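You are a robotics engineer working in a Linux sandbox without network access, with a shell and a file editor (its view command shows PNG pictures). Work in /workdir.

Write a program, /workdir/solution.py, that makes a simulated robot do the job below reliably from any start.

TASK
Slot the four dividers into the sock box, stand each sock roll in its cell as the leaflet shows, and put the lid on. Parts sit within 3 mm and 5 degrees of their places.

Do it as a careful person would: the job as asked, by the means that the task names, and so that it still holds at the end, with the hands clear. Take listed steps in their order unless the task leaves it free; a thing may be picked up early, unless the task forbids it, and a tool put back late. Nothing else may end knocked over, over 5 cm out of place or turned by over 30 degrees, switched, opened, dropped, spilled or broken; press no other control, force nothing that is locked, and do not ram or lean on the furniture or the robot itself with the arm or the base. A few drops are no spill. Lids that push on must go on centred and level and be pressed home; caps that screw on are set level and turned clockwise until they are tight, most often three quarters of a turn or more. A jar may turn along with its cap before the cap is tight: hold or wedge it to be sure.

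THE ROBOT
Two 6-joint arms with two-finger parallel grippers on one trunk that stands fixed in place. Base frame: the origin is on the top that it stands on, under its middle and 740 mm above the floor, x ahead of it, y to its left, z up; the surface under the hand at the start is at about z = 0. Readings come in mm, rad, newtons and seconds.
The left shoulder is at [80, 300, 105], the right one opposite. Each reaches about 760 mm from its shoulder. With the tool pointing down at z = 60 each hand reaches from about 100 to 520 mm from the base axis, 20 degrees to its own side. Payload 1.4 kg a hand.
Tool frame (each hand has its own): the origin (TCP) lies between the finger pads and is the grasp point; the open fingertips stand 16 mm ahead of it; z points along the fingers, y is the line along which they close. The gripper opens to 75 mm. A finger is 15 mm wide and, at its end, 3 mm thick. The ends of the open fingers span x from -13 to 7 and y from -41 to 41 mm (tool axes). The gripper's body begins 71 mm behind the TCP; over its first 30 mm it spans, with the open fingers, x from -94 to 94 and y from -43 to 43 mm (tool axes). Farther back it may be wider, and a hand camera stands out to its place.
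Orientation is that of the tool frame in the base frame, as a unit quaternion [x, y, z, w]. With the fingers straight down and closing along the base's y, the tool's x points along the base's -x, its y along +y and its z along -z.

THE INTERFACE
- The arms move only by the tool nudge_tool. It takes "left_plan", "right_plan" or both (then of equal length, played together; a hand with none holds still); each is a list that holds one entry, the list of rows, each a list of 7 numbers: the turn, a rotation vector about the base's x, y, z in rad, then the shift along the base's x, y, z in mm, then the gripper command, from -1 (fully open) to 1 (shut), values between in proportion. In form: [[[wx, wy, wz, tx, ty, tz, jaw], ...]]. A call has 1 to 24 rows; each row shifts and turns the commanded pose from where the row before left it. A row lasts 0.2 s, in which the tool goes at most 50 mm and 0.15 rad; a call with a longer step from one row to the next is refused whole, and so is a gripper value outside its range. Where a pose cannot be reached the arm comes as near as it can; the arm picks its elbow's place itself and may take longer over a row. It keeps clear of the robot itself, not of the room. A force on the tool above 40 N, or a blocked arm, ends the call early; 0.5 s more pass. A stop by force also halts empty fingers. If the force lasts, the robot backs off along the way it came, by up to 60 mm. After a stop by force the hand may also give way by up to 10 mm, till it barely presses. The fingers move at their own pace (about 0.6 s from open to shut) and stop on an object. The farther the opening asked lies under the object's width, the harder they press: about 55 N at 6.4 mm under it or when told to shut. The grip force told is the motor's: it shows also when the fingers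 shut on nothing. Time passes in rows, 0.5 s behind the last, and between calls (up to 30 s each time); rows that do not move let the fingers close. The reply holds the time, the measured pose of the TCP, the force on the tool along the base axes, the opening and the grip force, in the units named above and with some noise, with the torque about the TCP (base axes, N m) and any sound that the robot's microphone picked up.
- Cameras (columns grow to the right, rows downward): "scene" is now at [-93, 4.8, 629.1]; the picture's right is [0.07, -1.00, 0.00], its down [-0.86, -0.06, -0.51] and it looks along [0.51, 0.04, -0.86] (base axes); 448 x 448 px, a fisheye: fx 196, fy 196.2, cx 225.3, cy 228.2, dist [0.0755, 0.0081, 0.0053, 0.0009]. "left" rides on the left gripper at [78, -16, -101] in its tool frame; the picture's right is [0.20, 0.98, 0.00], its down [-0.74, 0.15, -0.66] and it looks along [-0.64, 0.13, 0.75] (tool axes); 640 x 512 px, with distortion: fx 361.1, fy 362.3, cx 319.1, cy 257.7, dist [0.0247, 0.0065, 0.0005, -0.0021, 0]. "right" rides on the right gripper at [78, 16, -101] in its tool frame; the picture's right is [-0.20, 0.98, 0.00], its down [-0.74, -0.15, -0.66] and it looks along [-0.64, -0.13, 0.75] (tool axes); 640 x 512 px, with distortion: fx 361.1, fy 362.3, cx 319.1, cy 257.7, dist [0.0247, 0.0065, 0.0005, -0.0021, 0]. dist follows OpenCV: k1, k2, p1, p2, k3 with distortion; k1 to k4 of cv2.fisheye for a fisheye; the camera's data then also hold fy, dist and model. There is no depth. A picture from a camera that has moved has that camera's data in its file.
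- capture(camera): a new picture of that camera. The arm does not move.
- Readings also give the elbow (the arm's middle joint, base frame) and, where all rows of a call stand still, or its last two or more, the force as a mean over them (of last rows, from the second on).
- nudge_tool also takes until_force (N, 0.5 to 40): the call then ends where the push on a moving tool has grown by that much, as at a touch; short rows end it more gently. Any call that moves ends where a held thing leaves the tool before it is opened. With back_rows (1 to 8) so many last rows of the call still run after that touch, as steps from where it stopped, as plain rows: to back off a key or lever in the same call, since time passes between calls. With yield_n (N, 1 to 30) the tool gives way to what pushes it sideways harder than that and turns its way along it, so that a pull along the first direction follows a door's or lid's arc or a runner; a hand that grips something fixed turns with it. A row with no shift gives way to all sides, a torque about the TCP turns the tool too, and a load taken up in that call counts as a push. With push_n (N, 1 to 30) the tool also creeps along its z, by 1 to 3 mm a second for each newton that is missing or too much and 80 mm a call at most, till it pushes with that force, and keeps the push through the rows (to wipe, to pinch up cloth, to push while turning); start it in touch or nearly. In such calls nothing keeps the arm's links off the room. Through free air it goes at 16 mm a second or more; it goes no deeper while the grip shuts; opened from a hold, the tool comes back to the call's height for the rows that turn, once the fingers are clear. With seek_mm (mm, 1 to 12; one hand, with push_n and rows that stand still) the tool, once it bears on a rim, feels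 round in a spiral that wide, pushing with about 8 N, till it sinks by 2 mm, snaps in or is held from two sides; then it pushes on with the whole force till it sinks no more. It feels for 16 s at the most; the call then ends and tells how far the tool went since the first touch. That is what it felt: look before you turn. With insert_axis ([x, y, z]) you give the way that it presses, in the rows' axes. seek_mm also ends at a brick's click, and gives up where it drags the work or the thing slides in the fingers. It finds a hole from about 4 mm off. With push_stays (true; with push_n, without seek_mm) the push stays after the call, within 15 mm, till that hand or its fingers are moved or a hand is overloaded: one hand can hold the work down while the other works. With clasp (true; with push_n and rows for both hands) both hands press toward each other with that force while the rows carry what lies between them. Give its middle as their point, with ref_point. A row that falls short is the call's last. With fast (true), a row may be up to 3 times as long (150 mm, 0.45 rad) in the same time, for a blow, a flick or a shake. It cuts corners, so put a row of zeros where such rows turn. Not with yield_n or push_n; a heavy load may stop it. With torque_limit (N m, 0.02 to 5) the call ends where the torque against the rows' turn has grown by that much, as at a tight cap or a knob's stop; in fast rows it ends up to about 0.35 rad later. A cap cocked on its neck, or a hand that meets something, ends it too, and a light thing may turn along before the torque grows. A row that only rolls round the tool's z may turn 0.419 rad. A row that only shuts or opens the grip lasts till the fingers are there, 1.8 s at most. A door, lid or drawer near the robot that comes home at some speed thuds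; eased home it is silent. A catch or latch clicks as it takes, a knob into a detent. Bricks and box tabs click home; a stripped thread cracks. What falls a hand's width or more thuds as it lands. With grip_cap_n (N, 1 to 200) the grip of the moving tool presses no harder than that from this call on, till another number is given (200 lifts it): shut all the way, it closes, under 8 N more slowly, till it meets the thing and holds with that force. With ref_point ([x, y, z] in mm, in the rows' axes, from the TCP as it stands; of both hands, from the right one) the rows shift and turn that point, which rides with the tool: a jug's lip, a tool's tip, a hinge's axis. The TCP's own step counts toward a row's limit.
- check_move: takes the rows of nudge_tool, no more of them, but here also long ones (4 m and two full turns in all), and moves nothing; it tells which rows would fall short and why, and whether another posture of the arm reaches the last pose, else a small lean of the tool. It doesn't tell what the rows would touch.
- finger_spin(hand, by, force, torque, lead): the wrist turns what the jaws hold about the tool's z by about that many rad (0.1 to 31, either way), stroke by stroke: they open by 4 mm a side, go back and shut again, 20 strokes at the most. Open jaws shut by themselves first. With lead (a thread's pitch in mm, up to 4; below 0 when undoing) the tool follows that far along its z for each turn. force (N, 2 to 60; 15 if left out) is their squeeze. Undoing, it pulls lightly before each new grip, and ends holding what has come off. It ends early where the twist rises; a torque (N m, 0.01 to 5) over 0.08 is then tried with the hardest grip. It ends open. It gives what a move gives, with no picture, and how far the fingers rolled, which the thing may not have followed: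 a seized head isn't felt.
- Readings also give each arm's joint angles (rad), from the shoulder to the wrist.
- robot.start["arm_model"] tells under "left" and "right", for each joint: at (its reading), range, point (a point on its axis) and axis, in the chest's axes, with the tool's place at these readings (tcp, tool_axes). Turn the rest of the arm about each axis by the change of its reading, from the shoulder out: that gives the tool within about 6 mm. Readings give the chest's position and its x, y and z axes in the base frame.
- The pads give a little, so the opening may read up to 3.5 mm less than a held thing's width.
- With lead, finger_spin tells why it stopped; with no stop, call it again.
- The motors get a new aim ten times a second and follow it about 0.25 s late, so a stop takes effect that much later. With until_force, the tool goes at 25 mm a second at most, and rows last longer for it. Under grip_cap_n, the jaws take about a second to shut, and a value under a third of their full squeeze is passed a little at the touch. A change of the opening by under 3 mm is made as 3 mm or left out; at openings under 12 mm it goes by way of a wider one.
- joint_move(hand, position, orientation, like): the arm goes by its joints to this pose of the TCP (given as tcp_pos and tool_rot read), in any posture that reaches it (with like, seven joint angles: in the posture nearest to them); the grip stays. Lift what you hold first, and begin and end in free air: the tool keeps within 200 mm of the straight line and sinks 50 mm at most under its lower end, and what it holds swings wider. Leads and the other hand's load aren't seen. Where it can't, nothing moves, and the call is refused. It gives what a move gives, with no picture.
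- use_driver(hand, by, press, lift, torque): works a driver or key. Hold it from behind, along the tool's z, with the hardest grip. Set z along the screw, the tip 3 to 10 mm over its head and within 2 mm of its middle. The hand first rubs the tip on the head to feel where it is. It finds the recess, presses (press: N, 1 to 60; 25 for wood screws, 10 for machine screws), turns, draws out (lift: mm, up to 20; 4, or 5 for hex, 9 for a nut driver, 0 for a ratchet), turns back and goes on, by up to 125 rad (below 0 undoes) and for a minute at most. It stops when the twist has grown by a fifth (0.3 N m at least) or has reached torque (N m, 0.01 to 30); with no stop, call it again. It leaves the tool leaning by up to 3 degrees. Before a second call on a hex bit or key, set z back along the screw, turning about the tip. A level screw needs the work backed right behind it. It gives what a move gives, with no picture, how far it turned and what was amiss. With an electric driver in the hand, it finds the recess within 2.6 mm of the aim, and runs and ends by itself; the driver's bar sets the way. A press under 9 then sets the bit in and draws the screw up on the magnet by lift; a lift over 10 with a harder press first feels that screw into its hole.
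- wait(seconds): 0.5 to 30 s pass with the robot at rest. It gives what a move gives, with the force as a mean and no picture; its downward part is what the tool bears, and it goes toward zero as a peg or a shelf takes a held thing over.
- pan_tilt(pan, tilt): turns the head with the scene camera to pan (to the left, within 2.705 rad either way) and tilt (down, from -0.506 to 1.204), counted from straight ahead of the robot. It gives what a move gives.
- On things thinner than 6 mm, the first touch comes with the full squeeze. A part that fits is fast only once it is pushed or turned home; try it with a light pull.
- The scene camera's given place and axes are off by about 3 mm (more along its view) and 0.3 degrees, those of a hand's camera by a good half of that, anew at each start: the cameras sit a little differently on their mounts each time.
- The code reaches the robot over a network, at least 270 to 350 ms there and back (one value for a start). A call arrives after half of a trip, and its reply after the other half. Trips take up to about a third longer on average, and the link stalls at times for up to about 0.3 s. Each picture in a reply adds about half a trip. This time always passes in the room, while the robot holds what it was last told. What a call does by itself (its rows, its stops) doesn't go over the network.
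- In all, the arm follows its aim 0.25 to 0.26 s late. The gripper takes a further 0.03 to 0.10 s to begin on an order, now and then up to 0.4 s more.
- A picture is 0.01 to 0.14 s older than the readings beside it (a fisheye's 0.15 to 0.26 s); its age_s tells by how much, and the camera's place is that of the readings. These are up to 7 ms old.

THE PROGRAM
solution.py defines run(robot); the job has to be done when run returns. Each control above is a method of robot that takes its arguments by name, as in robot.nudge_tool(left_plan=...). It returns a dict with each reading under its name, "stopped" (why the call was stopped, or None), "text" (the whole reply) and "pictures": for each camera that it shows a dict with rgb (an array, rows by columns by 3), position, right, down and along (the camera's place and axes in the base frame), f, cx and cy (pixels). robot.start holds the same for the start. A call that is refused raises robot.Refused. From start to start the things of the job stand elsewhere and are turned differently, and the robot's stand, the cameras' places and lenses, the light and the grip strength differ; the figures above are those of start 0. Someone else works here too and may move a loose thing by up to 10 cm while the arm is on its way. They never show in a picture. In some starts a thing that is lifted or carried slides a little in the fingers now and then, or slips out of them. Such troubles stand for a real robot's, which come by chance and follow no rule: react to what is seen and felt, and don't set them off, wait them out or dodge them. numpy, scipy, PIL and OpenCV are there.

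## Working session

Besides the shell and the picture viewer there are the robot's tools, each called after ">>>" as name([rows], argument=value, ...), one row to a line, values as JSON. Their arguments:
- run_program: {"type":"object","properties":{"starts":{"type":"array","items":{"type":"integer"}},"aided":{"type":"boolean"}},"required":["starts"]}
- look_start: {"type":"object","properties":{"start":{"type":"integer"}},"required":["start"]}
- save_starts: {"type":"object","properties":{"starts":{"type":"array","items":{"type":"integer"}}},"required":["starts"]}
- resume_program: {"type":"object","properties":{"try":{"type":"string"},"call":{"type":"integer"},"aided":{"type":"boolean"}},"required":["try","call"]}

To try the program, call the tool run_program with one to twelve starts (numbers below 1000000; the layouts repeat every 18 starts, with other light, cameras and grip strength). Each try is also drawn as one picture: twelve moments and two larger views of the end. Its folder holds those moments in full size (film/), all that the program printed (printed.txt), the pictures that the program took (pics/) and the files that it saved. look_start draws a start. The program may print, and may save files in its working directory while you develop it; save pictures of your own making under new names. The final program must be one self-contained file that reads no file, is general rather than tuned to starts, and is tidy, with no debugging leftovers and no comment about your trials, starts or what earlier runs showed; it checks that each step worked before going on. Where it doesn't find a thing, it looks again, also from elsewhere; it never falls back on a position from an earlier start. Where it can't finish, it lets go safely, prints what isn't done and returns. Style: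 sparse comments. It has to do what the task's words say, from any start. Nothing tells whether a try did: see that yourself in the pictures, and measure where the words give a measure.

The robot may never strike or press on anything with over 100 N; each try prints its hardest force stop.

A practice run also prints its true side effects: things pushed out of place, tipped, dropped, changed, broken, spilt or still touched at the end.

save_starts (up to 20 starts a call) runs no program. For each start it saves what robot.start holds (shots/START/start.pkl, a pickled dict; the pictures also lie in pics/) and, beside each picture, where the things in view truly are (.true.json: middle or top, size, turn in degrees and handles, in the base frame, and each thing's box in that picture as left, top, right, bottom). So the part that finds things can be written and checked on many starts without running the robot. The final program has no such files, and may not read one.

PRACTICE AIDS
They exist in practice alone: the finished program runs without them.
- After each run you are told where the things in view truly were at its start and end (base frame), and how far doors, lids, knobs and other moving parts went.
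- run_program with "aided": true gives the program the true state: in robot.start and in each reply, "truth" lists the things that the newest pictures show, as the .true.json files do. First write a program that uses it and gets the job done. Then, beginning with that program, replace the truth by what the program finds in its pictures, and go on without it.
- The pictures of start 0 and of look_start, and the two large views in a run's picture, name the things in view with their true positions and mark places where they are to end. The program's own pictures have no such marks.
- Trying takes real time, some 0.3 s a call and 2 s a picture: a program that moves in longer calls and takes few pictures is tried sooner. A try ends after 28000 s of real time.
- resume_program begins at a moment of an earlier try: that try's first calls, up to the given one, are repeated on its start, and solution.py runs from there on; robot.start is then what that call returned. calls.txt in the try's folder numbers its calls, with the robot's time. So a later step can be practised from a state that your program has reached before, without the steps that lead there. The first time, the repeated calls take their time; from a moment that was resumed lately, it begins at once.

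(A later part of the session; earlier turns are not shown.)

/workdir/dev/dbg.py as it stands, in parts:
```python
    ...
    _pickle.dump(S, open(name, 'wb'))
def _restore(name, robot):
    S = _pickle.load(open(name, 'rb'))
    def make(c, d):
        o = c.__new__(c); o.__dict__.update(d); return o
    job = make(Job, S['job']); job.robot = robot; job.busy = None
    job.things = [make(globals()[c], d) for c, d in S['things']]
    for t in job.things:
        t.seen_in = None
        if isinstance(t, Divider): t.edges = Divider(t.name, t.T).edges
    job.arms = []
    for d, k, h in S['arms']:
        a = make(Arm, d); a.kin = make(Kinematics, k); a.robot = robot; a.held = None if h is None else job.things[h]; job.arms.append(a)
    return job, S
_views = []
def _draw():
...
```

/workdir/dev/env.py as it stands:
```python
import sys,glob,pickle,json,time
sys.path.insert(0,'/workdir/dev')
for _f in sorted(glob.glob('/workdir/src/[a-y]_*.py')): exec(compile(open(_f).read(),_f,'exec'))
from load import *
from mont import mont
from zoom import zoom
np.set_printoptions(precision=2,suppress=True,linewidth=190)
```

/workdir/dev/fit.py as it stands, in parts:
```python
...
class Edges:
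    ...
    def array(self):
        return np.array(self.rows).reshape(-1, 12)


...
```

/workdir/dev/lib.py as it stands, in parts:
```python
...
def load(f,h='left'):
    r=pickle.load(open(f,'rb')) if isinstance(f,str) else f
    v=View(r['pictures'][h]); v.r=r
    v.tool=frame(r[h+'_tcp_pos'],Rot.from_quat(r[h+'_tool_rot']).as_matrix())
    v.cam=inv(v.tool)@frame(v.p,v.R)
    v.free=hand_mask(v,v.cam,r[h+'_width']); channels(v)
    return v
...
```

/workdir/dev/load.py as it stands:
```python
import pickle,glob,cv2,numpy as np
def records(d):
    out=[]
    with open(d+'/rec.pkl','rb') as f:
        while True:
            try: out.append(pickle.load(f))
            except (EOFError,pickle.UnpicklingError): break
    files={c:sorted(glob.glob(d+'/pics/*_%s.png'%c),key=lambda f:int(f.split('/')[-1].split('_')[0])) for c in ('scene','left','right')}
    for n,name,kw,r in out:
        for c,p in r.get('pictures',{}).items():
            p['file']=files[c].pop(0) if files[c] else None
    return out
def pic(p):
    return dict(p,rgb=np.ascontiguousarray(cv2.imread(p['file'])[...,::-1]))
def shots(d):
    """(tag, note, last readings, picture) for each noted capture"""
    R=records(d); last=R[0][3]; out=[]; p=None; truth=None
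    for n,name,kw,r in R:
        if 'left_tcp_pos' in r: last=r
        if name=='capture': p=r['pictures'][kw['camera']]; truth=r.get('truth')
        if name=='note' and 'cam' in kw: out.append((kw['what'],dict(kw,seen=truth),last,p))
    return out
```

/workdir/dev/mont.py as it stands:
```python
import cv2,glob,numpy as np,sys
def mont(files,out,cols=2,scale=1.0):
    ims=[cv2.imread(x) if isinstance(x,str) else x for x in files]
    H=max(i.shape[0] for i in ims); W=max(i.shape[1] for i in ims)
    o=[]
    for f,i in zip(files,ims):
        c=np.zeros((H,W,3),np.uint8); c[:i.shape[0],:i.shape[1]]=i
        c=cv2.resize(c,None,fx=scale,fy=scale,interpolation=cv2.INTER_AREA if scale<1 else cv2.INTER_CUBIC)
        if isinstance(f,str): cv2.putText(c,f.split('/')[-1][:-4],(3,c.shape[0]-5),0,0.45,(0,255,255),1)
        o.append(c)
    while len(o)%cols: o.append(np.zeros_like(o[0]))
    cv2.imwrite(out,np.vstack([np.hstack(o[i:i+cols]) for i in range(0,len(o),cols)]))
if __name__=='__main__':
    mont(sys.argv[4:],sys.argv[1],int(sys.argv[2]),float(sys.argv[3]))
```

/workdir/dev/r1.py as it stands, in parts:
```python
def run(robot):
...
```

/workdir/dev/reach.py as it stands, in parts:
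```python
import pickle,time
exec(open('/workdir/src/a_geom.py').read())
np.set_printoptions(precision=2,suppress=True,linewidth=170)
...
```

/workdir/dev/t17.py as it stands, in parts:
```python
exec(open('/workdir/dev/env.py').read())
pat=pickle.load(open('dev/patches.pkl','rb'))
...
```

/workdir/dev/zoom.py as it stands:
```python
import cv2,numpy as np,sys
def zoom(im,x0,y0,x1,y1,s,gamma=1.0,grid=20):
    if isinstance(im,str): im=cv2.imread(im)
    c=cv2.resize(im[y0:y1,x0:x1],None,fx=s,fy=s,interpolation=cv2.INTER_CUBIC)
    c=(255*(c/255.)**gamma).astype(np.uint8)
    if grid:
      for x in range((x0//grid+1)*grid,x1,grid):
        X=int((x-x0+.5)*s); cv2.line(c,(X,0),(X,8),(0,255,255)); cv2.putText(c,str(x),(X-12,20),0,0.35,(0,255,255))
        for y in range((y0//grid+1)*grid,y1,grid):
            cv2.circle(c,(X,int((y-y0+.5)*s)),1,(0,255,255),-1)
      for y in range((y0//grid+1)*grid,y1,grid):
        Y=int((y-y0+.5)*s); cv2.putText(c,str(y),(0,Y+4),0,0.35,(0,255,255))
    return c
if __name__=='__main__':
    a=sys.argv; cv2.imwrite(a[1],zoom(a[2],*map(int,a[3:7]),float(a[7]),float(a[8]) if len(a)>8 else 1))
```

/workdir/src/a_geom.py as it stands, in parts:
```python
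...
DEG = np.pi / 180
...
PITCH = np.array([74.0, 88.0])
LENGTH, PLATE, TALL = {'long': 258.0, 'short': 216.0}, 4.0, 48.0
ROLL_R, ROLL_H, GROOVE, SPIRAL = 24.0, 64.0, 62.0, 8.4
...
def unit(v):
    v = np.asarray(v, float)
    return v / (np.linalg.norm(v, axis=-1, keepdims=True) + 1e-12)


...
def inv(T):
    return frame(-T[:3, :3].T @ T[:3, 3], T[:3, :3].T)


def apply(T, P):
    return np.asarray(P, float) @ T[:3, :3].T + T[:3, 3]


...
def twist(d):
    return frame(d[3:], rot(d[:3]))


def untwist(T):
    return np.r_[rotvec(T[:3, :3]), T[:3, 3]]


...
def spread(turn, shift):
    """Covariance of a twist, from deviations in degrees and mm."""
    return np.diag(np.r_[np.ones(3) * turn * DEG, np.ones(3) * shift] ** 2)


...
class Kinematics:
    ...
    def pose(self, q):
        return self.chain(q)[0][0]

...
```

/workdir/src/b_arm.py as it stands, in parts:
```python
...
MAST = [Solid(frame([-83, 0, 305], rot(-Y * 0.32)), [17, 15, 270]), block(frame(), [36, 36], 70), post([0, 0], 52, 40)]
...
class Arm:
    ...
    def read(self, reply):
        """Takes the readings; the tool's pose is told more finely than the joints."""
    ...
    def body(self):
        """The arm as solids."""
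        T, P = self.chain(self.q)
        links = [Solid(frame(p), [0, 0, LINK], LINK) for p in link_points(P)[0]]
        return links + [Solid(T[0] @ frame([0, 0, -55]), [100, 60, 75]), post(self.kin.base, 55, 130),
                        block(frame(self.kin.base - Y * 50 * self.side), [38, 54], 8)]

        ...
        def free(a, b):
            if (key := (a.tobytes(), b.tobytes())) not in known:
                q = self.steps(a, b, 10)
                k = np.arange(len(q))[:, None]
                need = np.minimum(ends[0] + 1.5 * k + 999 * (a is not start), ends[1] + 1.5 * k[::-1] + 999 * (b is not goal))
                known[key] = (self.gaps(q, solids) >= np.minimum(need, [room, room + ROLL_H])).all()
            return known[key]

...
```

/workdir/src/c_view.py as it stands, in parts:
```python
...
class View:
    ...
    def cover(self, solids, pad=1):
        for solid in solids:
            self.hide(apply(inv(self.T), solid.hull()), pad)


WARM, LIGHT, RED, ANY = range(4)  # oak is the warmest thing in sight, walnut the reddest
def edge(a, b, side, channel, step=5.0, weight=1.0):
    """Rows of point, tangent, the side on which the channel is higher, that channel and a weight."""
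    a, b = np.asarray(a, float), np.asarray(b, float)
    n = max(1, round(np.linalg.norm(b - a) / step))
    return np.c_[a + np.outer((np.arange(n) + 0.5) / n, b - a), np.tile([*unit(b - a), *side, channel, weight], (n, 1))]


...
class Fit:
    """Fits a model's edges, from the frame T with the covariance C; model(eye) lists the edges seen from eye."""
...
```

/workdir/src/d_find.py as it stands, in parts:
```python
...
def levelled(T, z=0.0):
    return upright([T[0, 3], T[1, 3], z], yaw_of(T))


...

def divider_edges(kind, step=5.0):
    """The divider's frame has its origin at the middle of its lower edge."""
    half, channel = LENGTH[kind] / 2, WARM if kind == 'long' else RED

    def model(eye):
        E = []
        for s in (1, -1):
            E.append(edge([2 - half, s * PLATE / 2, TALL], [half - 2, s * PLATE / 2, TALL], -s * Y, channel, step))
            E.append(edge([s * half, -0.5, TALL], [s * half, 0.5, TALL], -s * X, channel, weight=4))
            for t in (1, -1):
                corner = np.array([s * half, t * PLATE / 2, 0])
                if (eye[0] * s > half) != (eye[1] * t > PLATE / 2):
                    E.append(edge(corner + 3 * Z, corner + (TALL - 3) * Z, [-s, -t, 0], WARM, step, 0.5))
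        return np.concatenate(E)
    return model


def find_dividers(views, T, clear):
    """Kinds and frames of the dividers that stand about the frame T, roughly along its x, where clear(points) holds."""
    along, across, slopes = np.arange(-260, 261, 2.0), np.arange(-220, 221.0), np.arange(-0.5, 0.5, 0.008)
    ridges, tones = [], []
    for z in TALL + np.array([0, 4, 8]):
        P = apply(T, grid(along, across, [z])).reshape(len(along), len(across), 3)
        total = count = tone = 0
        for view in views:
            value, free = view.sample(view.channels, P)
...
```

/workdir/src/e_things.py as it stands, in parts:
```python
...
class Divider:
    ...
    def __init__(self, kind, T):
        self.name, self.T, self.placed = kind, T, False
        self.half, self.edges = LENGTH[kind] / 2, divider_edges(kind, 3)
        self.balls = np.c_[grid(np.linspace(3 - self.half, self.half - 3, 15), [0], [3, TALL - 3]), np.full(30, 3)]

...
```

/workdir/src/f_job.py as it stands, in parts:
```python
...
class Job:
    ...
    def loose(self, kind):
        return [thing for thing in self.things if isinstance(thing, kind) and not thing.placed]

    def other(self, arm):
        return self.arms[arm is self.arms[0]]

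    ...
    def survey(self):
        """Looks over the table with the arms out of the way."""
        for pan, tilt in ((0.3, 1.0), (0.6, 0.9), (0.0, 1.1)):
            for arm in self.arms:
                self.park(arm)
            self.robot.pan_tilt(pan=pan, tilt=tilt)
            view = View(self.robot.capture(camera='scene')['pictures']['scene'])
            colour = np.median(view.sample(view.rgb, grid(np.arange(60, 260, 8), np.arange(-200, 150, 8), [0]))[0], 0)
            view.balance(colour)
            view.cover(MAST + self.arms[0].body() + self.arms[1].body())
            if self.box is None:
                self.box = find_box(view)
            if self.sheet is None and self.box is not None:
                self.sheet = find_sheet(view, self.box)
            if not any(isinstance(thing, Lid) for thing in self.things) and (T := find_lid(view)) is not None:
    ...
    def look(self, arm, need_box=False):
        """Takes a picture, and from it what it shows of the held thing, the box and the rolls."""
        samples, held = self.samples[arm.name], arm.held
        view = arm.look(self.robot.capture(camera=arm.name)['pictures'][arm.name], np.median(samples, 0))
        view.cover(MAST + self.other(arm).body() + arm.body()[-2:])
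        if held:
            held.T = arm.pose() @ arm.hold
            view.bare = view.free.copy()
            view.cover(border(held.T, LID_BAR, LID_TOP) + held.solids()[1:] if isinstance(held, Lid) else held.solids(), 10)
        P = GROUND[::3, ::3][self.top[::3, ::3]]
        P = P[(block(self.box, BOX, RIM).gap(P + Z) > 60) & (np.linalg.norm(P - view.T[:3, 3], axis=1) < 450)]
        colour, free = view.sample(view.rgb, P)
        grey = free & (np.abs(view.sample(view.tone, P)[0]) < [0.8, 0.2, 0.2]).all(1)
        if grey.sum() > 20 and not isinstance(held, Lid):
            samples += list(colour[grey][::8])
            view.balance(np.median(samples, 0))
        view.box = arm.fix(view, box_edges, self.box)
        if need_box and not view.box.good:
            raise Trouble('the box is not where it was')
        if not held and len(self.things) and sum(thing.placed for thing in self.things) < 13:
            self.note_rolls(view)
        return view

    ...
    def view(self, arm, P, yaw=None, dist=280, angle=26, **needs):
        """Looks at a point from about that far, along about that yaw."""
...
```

View /tmp/m.png

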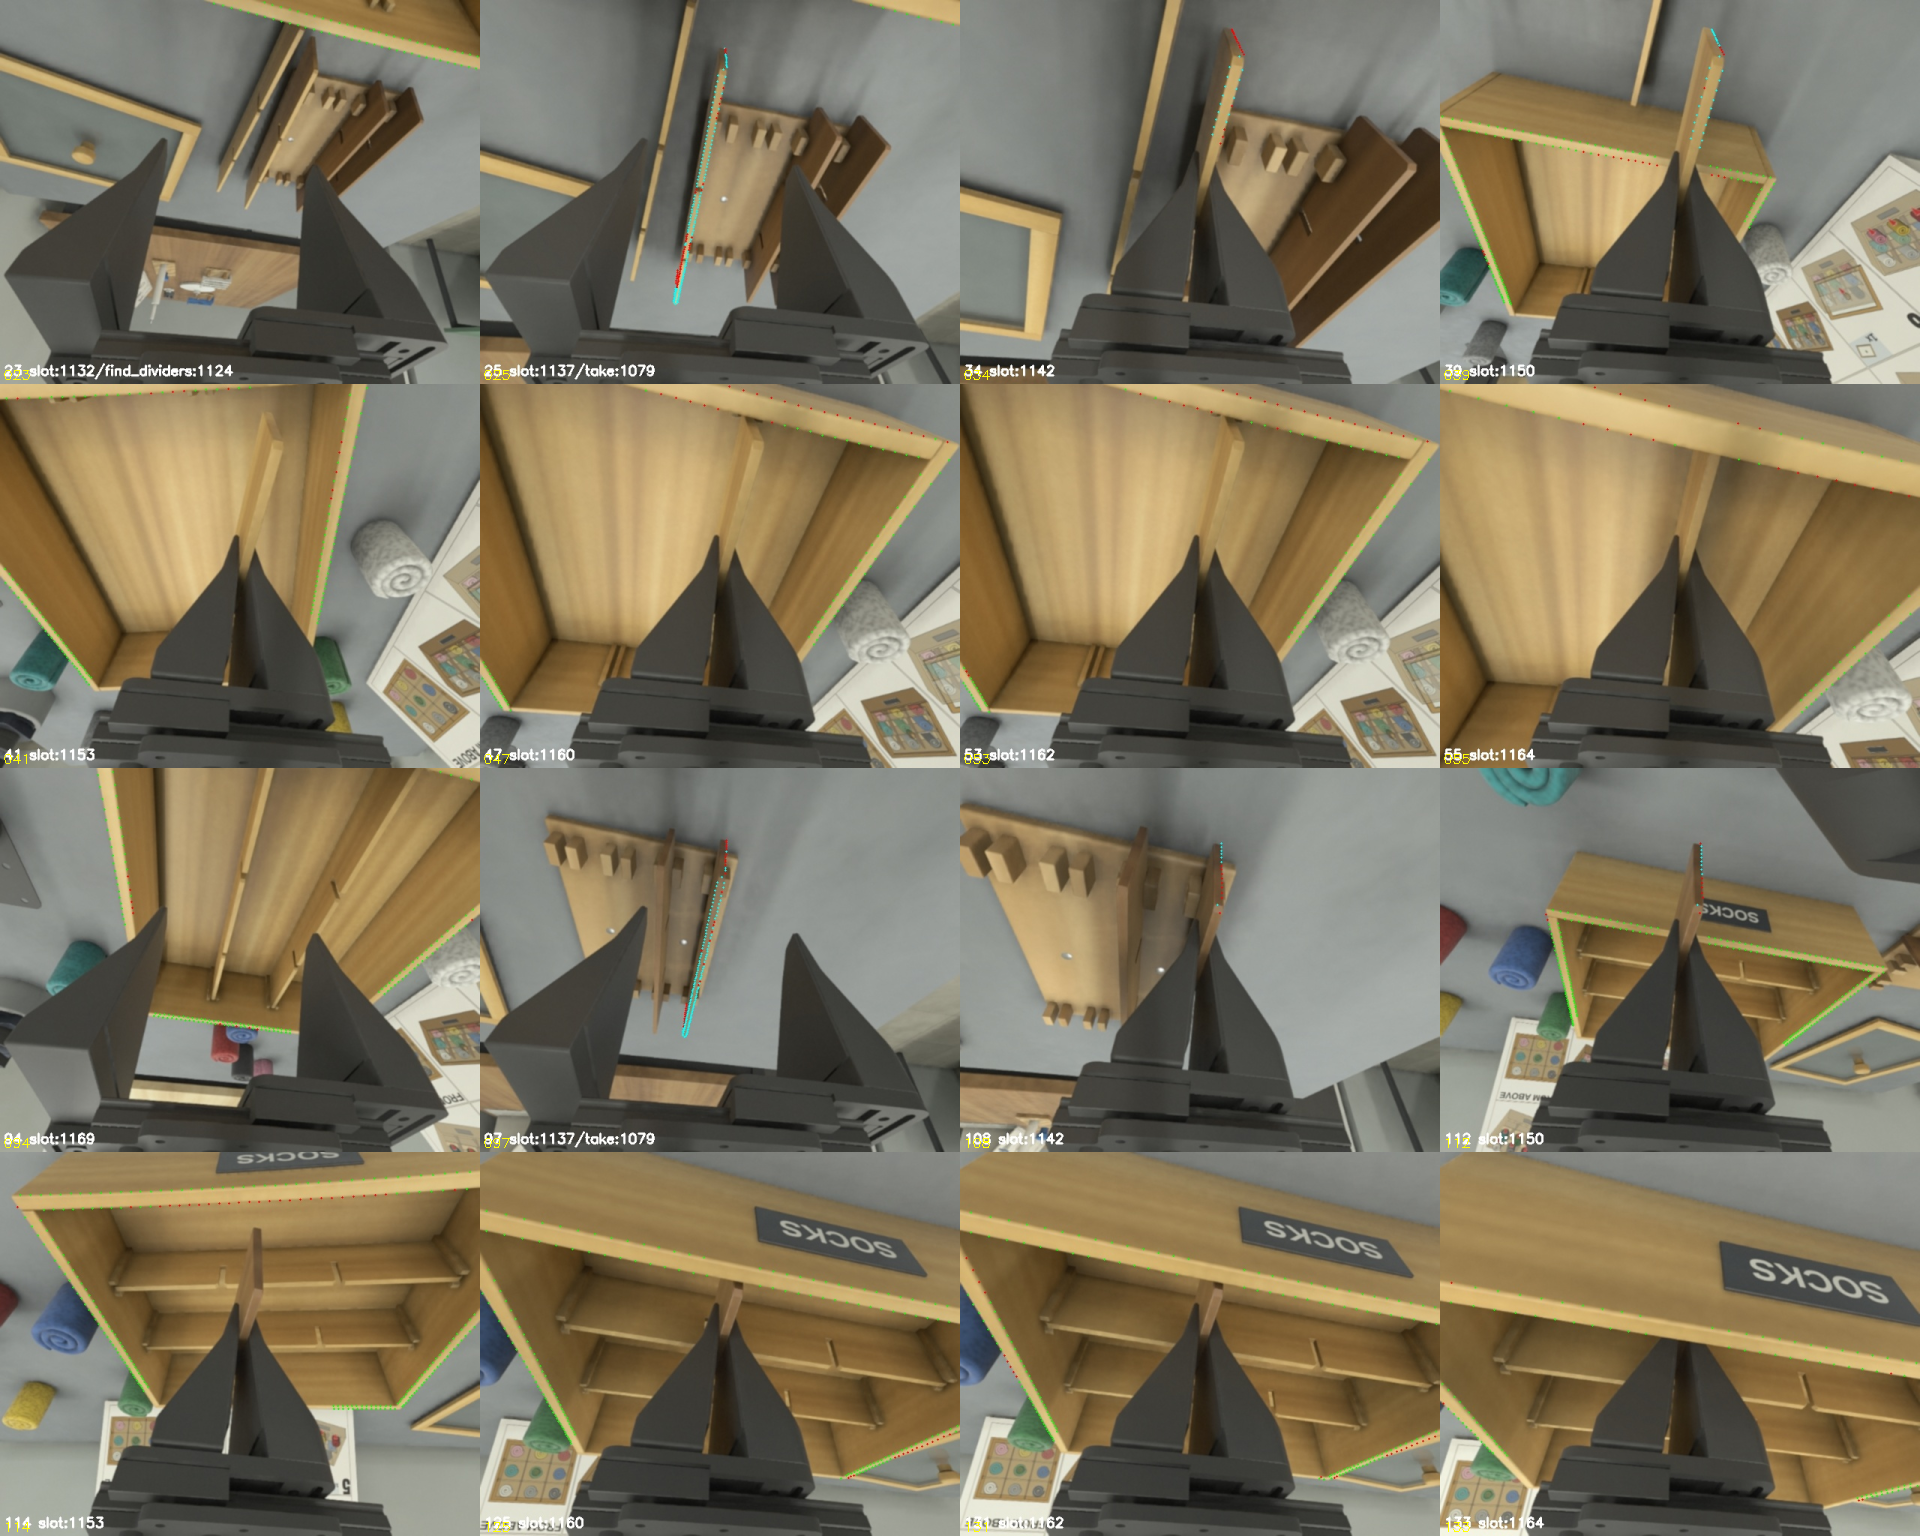

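```bash
cd /workdir && cat > dev/off.py <<'E'
"""Offline access to the looks of a run."""
exec(open('/workdir/dev/env.py').read())
import os
_src=open('/workdir/dev/dbg.py').read(); _pickle=pickle
exec(_src[_src.index('def _restore'):_src.index('_views = []')])
class Rb:
    def __init__(s,p): s.p=p
    def capture(s,camera): return dict(pictures={camera:pic(s.p)})
def looks(d,match=''):
    R={n:r for n,name,kw,r in records(d) if name=='capture'}
    cp=sorted(glob.glob(d+'/cp_*.pkl'))
    full=pickle.load(open(cp[0],'rb'))['job'] if cp else {}
    for f in sorted(glob.glob(d+'/dbg/*.pkl')):
        n=int(os.path.basename(f)[:-4]); S=pickle.load(open(f,'rb'))
        if match in S['tag'] and n in R:
            p=R[n]['pictures'][S['hand']]
            job,S=_restore(f,Rb(p))
            for k in ('top','hints','unseen'):
                if k in full: setattr(job,k,full[k].copy())
            job.truth=R[n].get('truth'); job.file=p['file']
            yield n,S['tag'],job,[a for a in job.arms if a.name==S['hand']][0]
def marks(v,fits,box=None,k=3,gamma=0.8):
    im=(255*(np.clip(v.rgb[...,::-1],0,255)/255)**gamma).astype(np.uint8).copy()
    x0,y0,x1,y1=box or (0,0,640,512); im=cv2.resize(im[y0:y1,x0:x1],None,fx=k,fy=k,interpolation=cv2.INTER_CUBIC)
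    for f in fits:
        if hasattr(f,'uv'):
            for u,hh,vv in zip(f.uv,f.hit,f.free):
                cv2.circle(im,tuple(int(x) for x in ((u-[x0,y0]+.5)*k-.5).round()),1,((255,255,0) if hh else (0,0,255)) if vv else (255,0,0),-1)
    return im
E
cat > /tmp/a.py <<'E'
exec(open('/workdir/dev/off.py').read())
ims=[]
for d in sorted(glob.glob('runs/016_*')):
    for n,tag,job,arm in looks(d,'slot:1150'):
        v=job.look(arm); ims.append(marks(v,[],(290,10,410,280),3.5))
mont(ims,'/tmp/m.png',4,1)
E
python3 /tmp/a.py
```

```text
(no output)
```

View /tmp/m.png

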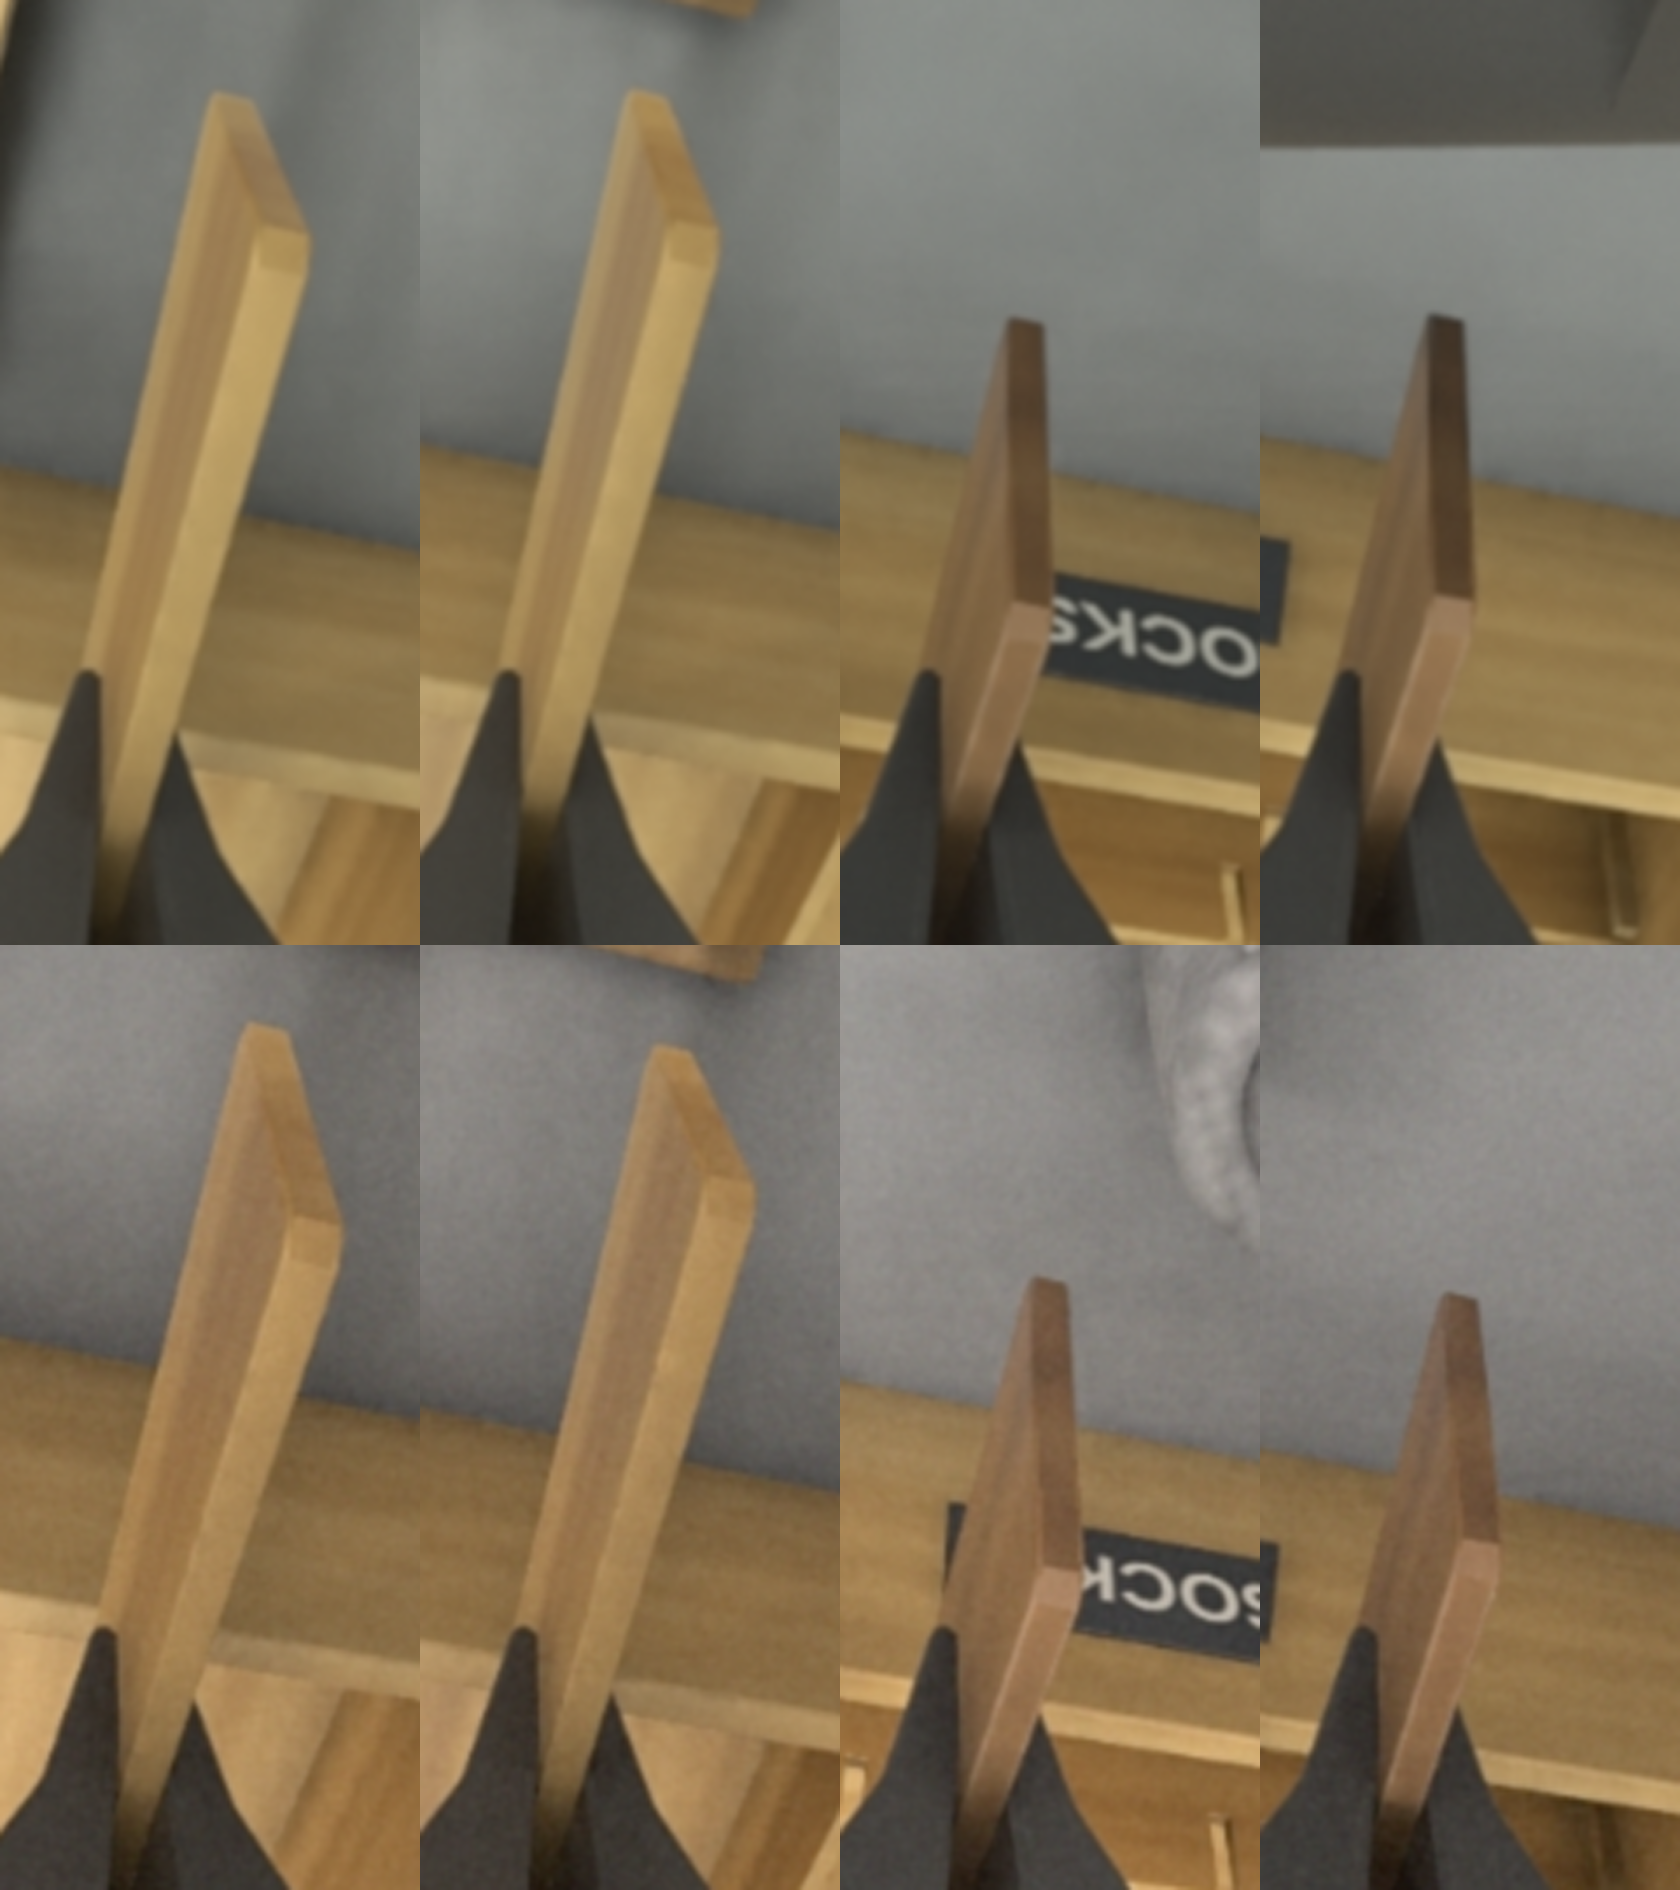

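```bash
cd /workdir && python3 - <<'E'
s=open('src/d_find.py').read()
a=s.index('def divider_edges'); b=s.index('def find_dividers')
new='''def divider_edges(kind, held=False):
    """The divider's frame has its origin at the middle of its lower edge."""
    x, c, channel = LENGTH[kind] / 2, CHAMFER, ANY if held else WARM if kind == 'long' else RED
    corners = np.array([[x - c, 0, TALL], [c - x, 0, TALL], [-x, 0, TALL - c], [-x, 0, c], [c - x, 0, 0], [x - c, 0, 0], [x, 0, c], [x, 0, TALL - c]])
    ahead = np.roll(corners, -1, 0)
    normals = unit(np.cross(Y, ahead - corners))

    def model(eye):
        E, seen = [], ((eye - corners) * normals).sum(1) > 0
        for k, (a, b, n) in enumerate(zip(corners, ahead, normals)):
            if held or n[2] > -0.5:
                for t in (Y, -Y):
                    if seen[k] != (eye @ t > PLATE / 2):
                        E.append(edge(a + t * PLATE / 2, b + t * PLATE / 2, -n - t, channel, 3))
                    elif seen[k] and n[2] > 0.9:
                        E.append(edge(a + t * PLATE / 2, b + t * PLATE / 2, -t, LIGHT, 3))
            if seen[k] != seen[k - 1]:
                E.append(edge(a - Y / 2, a + Y / 2, -n - normals[k - 1], channel, weight=4))
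            elif seen[k] and abs(a[0]) == x:
                E.append(edge(a - Y / 2, a + Y / 2, Z, LIGHT, weight=3))
        return np.concatenate(E)
    return model


'''
open('src/d_find.py','w').write(s[:a]+new+s[b:])
s=open('src/a_geom.py').read()
s=s.replace("LENGTH, PLATE, TALL = {'long': 258.0, 'short': 216.0}, 4.0, 48.0","LENGTH, PLATE, TALL, CHAMFER = {'long': 258.0, 'short': 216.0}, 4.0, 48.0, 3.0")
open('src/a_geom.py','w').write(s)
s=open('src/e_things.py').read()
s=s.replace("divider_edges(kind, 3)","divider_edges(kind)")
open('src/e_things.py','w').write(s)
E
cat > /tmp/a.py <<'E'
exec(open('/workdir/dev/off.py').read())
U=np.array([DEG]*3+[1]*3)
ims=[]; ims2=[]
for d in sorted(glob.glob('runs/016_*')):
    for n,tag,job,arm in looks(d,'slot:11'):
        if 'take' in tag:
            v=job.look(arm); th=min(job.loose(Divider),key=lambda t:abs(apply(inv(t.T),arm.pose()[:3,3])[1]))
            f=Fit(v,th.edges,th.T,spread([0.4,0.4,2],[8,4,3]),40); print(n,'pre',f.hits,'%.2f'%f.share,f.d/U,f.T[:3,3]); pre=levelled(f.T,f.T[2,3])
            ims2.append(marks(v,[f],(220,20,400,440),2.2))
        elif tag[-4:] in('1142','1150','1153','1160'):
            if tag[-4:]=='1142':
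                hold=inv(arm.pose())@pre; G=inv(arm.hold); hold=twist(untwist(hold@G)*[0,1,0,1,0,1])@inv(G)
            v=job.look(arm); v.free=v.bare
            f=Fit(v,divider_edges(arm.held.name,True),arm.pose()@hold,spread([0.3,2,0.25],[3,1.2,3]),25)
            # report at the near end's top corner
            s=np.sign(apply(inv(hold),arm.mount[:3,3])[0]); P=np.array([s*arm.held.half,0,TALL]); Q=P*[-1,1,0]
            print('    ',n,tag[-4:],f.hits,'%.2f'%f.share,f.d[:3]/DEG,'near',apply(twist(f.d),P)-P,'far',apply(twist(f.d),Q)-Q)
            if tag[-4:]=='1150': ims.append(marks(v,[f],(290,10,410,280),3))
mont(ims,'/tmp/m.png',4,1); mont(ims2,'/tmp/m2.png',4,1)
E
python3 /tmp/a.py
```

```text
25 pre 191 0.95 [-0.16  0.17  0.44 -0.93 -1.48  1.69] [308.51 589.81   9.69]
     34 1142 52 0.95 [ 0.13 -0.32 -0.04] near [ 0.76  1.17 -1.15] far [1.02 1.11 0.3 ]
     39 1150 53 0.96 [ 0.09 -0.07  0.01] near [ 0.58  0.98 -0.27] far [0.64 1.1  0.06]
     41 1153 52 0.95 [0.09 0.25 0.13] near [ 0.82  1.1  -1.24] far [ 0.61  1.76 -2.35]
     47 1160 42 0.76 [ 0.11 -0.07 -0.05] near [ 0.72  1.1  -0.92] far [ 0.78  0.99 -0.61]
62 pre 186 0.93 [-0.18 -0.13  0.41 -0.36 -0.62  2.73] [343.48 566.13   2.73]
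     71 1142 52 0.93 [-0.06 -0.25 -0.05] near [-0.16  1.35 -0.92] far [0.04 1.06 0.22]
     76 1150 54 0.98 [ 0.09 -0.1   0.01] near [-0.3   1.01 -0.22] far [-0.22  1.11  0.22]
     78 1153 38 0.67 [-0.04  0.45  0.02] near [-0.27  1.02 -0.33] far [-0.65  1.07 -2.34]
     85 1160 42 0.76 [ 0.    0.01 -0.06] near [-0.28  1.05 -0.32] far [-0.28  0.79 -0.35]
97 pre 141 0.82 [-0.08 -0.    0.43 -0.05  0.04  3.45] [192.94 593.76  11.45]
     108 1142 18 0.60 [0.11 0.47 0.01] near [0.3  0.78 0.56] far [-0.1   0.9  -1.21]
     112 1150 16 0.53 [-0.04  0.27  0.  ] near [-0.04  0.42  0.97] far [-0.27  0.4  -0.06]
     114 1153 18 0.60 [-0.07  0.25 -0.01] near [-0.12  0.44  1.08] far [-0.33  0.36  0.13]
     125 1160 7 0.23 [ 0.09 -0.26  0.  ] near [ 0.93  0.87 -0.4 ] far [1.15 0.95 0.58]
139 pre 146 0.84 [-0.12 -0.01  0.35  0.67 -0.11  3.4 ] [227.09 593.51  11.4 ]
     151 1142 23 0.72 [ 0.12  0.7  -0.02] near [-1.12  0.82  0.31] far [-1.72  0.86 -2.31]
     155 1150 23 0.74 [0.16 0.67 0.04] near [-1.04  0.8   0.19] far [-1.62  1.08 -2.33]
     157 1153 19 0.61 [-0.07  0.43 -0.01] near [-1.7   0.62  1.02] far [-2.06  0.51 -0.59]
     169 1160 10 0.32 [ 0.05 -0.35 -0.02] near [-0.47  1.04 -0.64] far [-0.18  0.99  0.68]
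23 pre 186 0.93 [-0.17  0.17  0.48 -0.4  -0.05  1.73] [298.07 394.53   9.73]
     32 1142 46 0.84 [-0.04  0.4  -0.11] near [-0.01  2.7  -0.42] far [-0.36  2.15 -2.23]
     37 1150 50 0.91 [ 0.02  0.46 -0.08] near [-0.13  2.44 -0.06] far [-0.52  2.08 -2.11]
     39 1153 16 0.35 [-0.09  1.95 -0.08] near [5.38 1.21 6.46] far [ 3.59  0.76 -2.31]
     47 1160 35 0.67 [ 0.01 -0.52 -0.15] near [2.2  2.32 0.84] far [2.62 1.66 3.16]
62 pre 191 0.95 [-0.18  0.13  0.05  2.03  0.3   2.98] [326.29 437.17   2.98]
     70 1142 52 0.95 [-0.19 -0.39 -0.19] near [ 0.32  2.59 -0.77] far [0.64 1.6  0.98]
     75 1150 54 0.98 [ 0.02 -0.34 -0.14] near [ 0.39  2.42 -1.07] far [0.67 1.8  0.46]
     77 1153 49 0.89 [-0.04 -0.   -0.06] near [ 0.39  2.39 -1.07] far [ 0.39  2.09 -1.06]
     87 1160 40 0.74 [-0.05 -1.7  -0.22] near [ 0.3   2.41 -1.04] far [1.6  1.36 6.62]
102 pre 148 0.86 [-0.22 -0.4  -0.19  0.56  0.99  0.29] [229.97 395.85   8.29]
     109 1142 15 0.48 [-0.04  0.8  -0.13] near [-1.67  2.04  2.49] far [-2.36  1.5  -0.52]Traceback (most recent call last):
  File "/tmp/a.py", line 17, in <module>
    print('    ',n,tag[-4:],f.hits,'%.2f'%f.share,f.d[:3]/DEG,'near',apply(twist(f.d),P)-P,'far',apply(twist(f.d),Q)-Q)
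                                                  ^^^
AttributeError: 'Fit' object has no attribute 'd'
```

View /tmp/m.png

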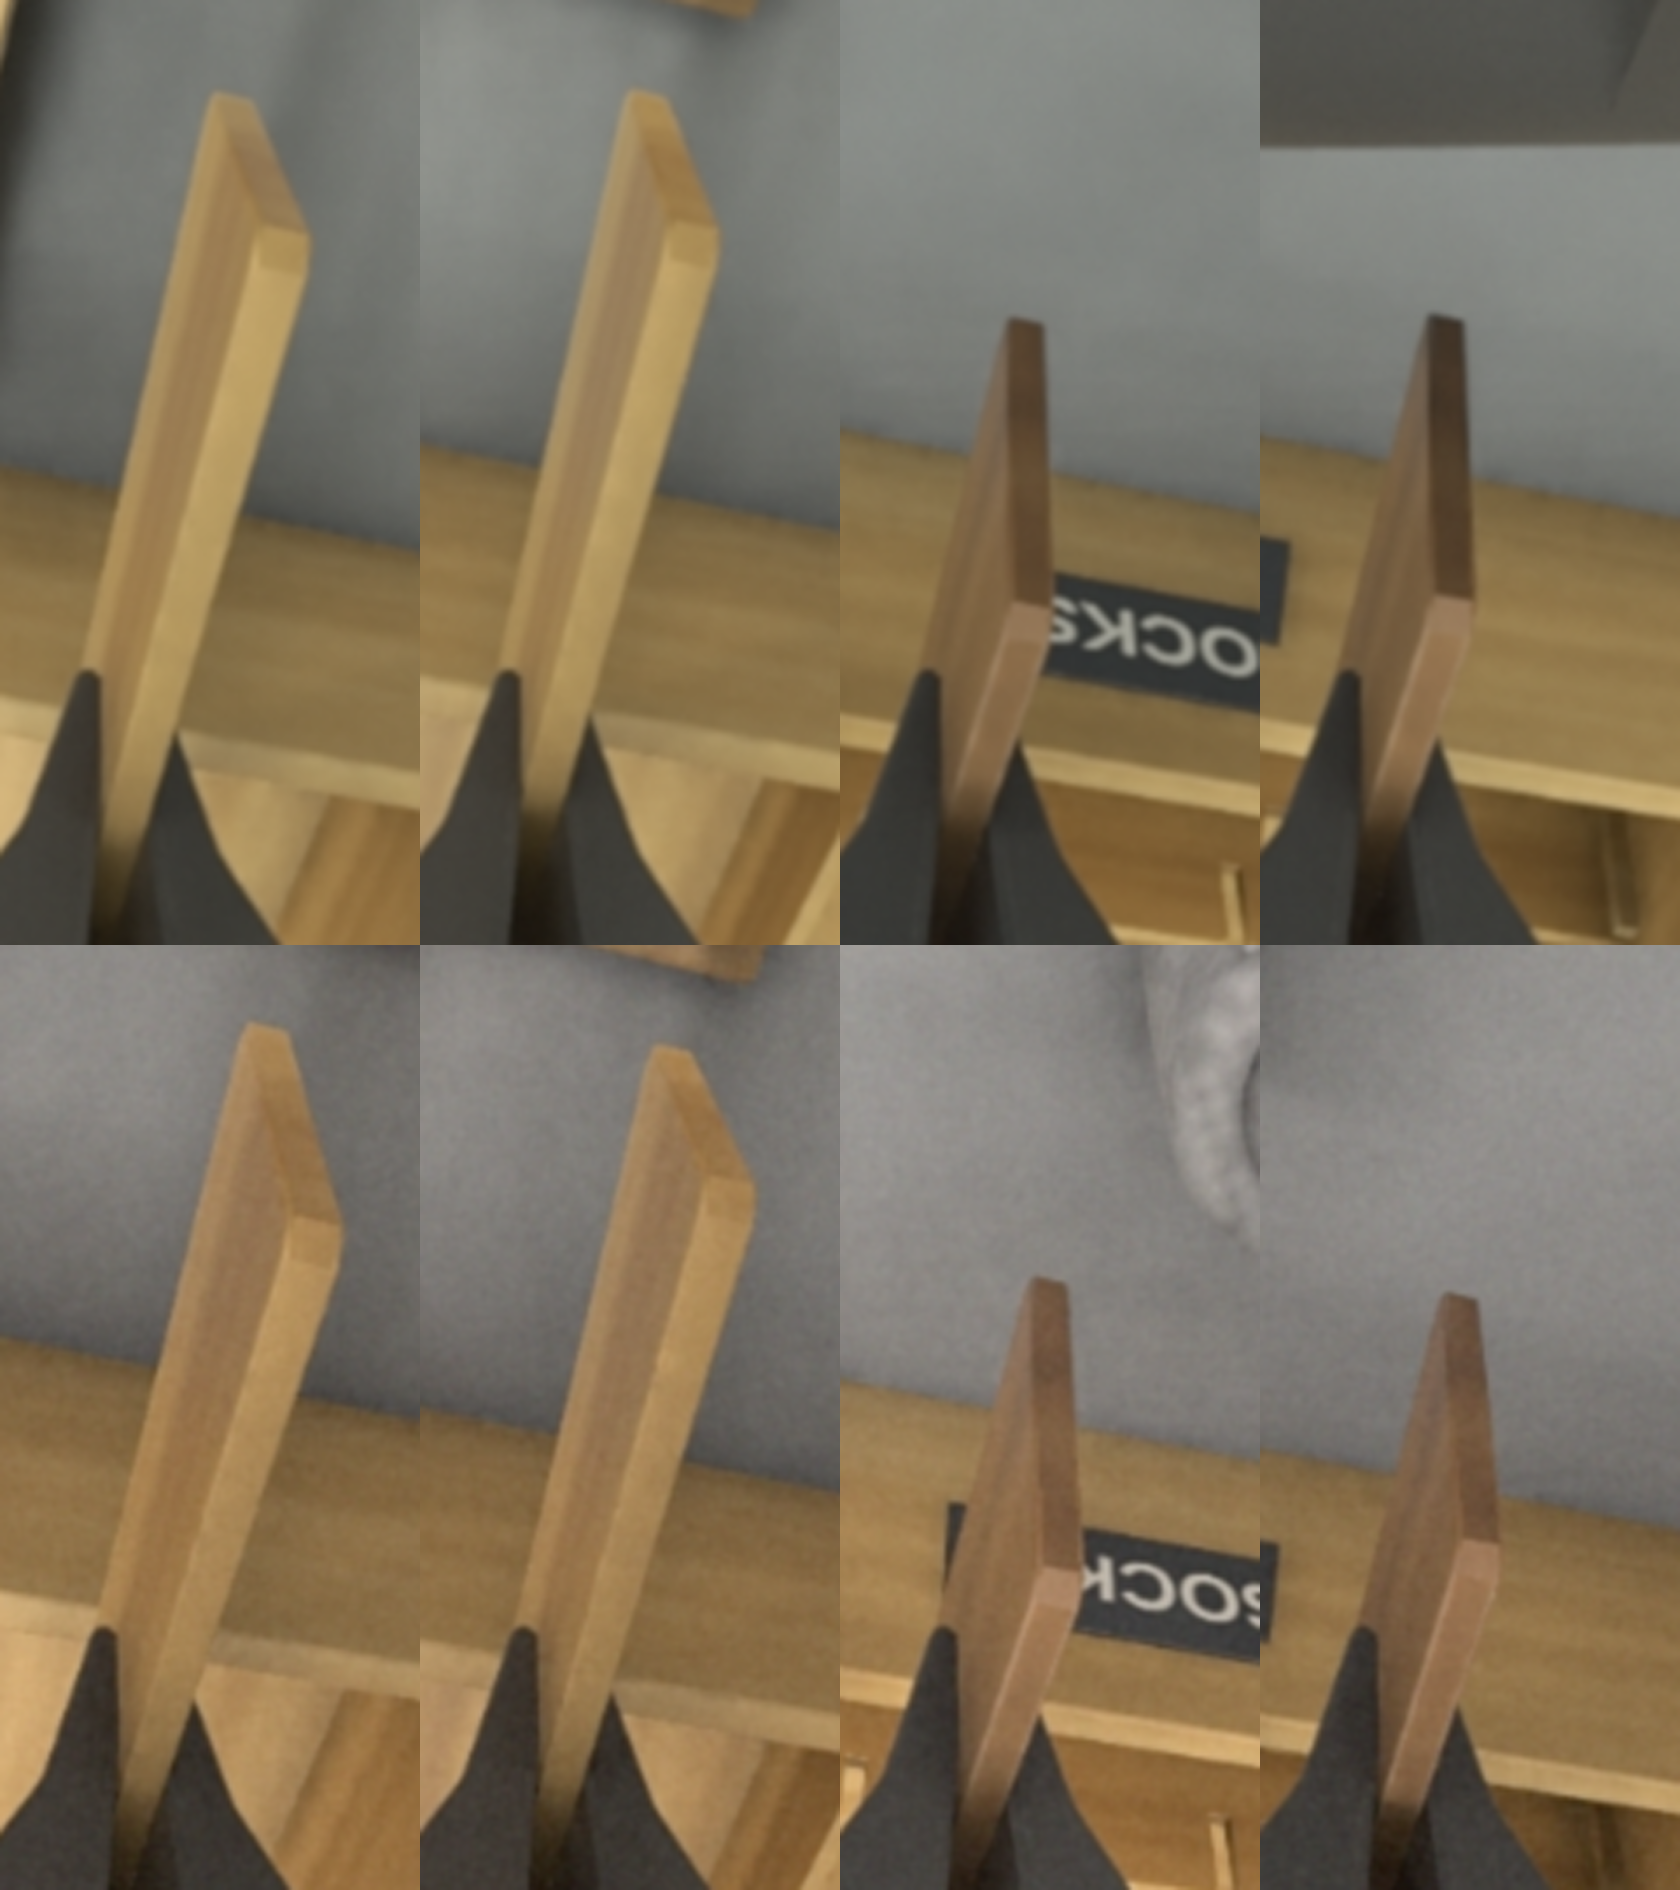

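```bash
cd /workdir && python3 - <<'E'
s=open('src/f_job.py').read()
s=s.replace("""        view.cover(MAST + self.other(arm).body() + arm.body()[-2:])
""","""        view.bare = view.free.copy()
        view.cover(MAST + self.other(arm).body() + arm.body()[-2:])
""").replace("""            view.bare = view.free.copy()
            view.cover(border""","""            view.cover(border""")
open('src/f_job.py','w').write(s)
s=open('/tmp/a.py').read()
s=s.replace("if tag[-4:]=='1150': ims.append(marks(v,[f],(290,10,410,280),3))","if tag[-4:] in ('1150','1153') and arm.held.name=='short': ims.append(marks(v,[f],(300,80,400,250),4))")
s=s.replace("    for n,tag,job,arm in looks(d,'slot:11'):","    for n,tag,job,arm in looks(d,'slot:11'):\n        if n<95: continue")
open('/tmp/a.py','w').write(s)
E
python3 /tmp/a.py
```

```text
97 pre 141 0.82 [-0.08 -0.    0.43 -0.05  0.04  3.45] [192.94 593.76  11.45]
     108 1142 18 0.60 [0.11 0.47 0.01] near [0.3  0.78 0.56] far [-0.1   0.9  -1.21]
     112 1150 16 0.53 [-0.04  0.27  0.  ] near [-0.04  0.42  0.97] far [-0.27  0.4  -0.06]
     114 1153 18 0.60 [-0.07  0.25 -0.01] near [-0.12  0.44  1.08] far [-0.33  0.36  0.13]
     125 1160 7 0.23 [ 0.09 -0.26  0.  ] near [ 0.93  0.87 -0.4 ] far [1.15 0.95 0.58]
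139 pre 146 0.84 [-0.12 -0.01  0.35  0.67 -0.11  3.4 ] [227.09 593.51  11.4 ]
     151 1142 23 0.72 [ 0.12  0.7  -0.02] near [-1.12  0.82  0.31] far [-1.72  0.86 -2.31]
     155 1150 23 0.74 [0.16 0.67 0.04] near [-1.04  0.8   0.19] far [-1.62  1.08 -2.33]
     157 1153 19 0.61 [-0.07  0.43 -0.01] near [-1.7   0.62  1.02] far [-2.06  0.51 -0.59]
     169 1160 10 0.32 [ 0.05 -0.35 -0.02] near [-0.47  1.04 -0.64] far [-0.18  0.99  0.68]
102 pre 148 0.86 [-0.22 -0.4  -0.19  0.56  0.99  0.29] [229.97 395.85   8.29]
     109 1142 15 0.48 [-0.04  0.8  -0.13] near [-1.67  2.04  2.49] far [-2.36  1.5  -0.52]
     113 1150 28 0.90 [ 0.15  0.98 -0.05] near [-0.97  2.35  1.66] far [-1.82  2.29 -2.04]
     115 1153 23 0.74 [-0.06  0.7  -0.09] near [-1.7   2.16  2.53] far [-2.3   1.78 -0.1 ]
     122 1160 3 0.09 [-0.07 -0.35 -0.13] near [-2.63  1.91 -0.05] far [-2.35  1.38  1.26]
136 pre 130 0.75 [-0.17 -0.22 -0.12 -0.46  1.23  0.03] [195.74 394.62   8.03]
     143 1142 18 0.60 [-0.04  0.77 -0.13] near [-1.15  2.4   2.6 ] far [-1.81  1.89 -0.3 ]
     147 1150 25 0.83 [ 0.18  1.09 -0.07] near [-0.52  2.4   1.67] far [-1.47  2.28 -2.44]
     149 1153 18 0.60 [-0.09  0.71 -0.12] near [-1.33  2.15  2.82] far [-1.94  1.63  0.15]
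     156 1160 12 0.39 [ 0.    0.26 -0.14] near [-0.6   2.56  1.66] far [-0.83  2.04  0.67]
```

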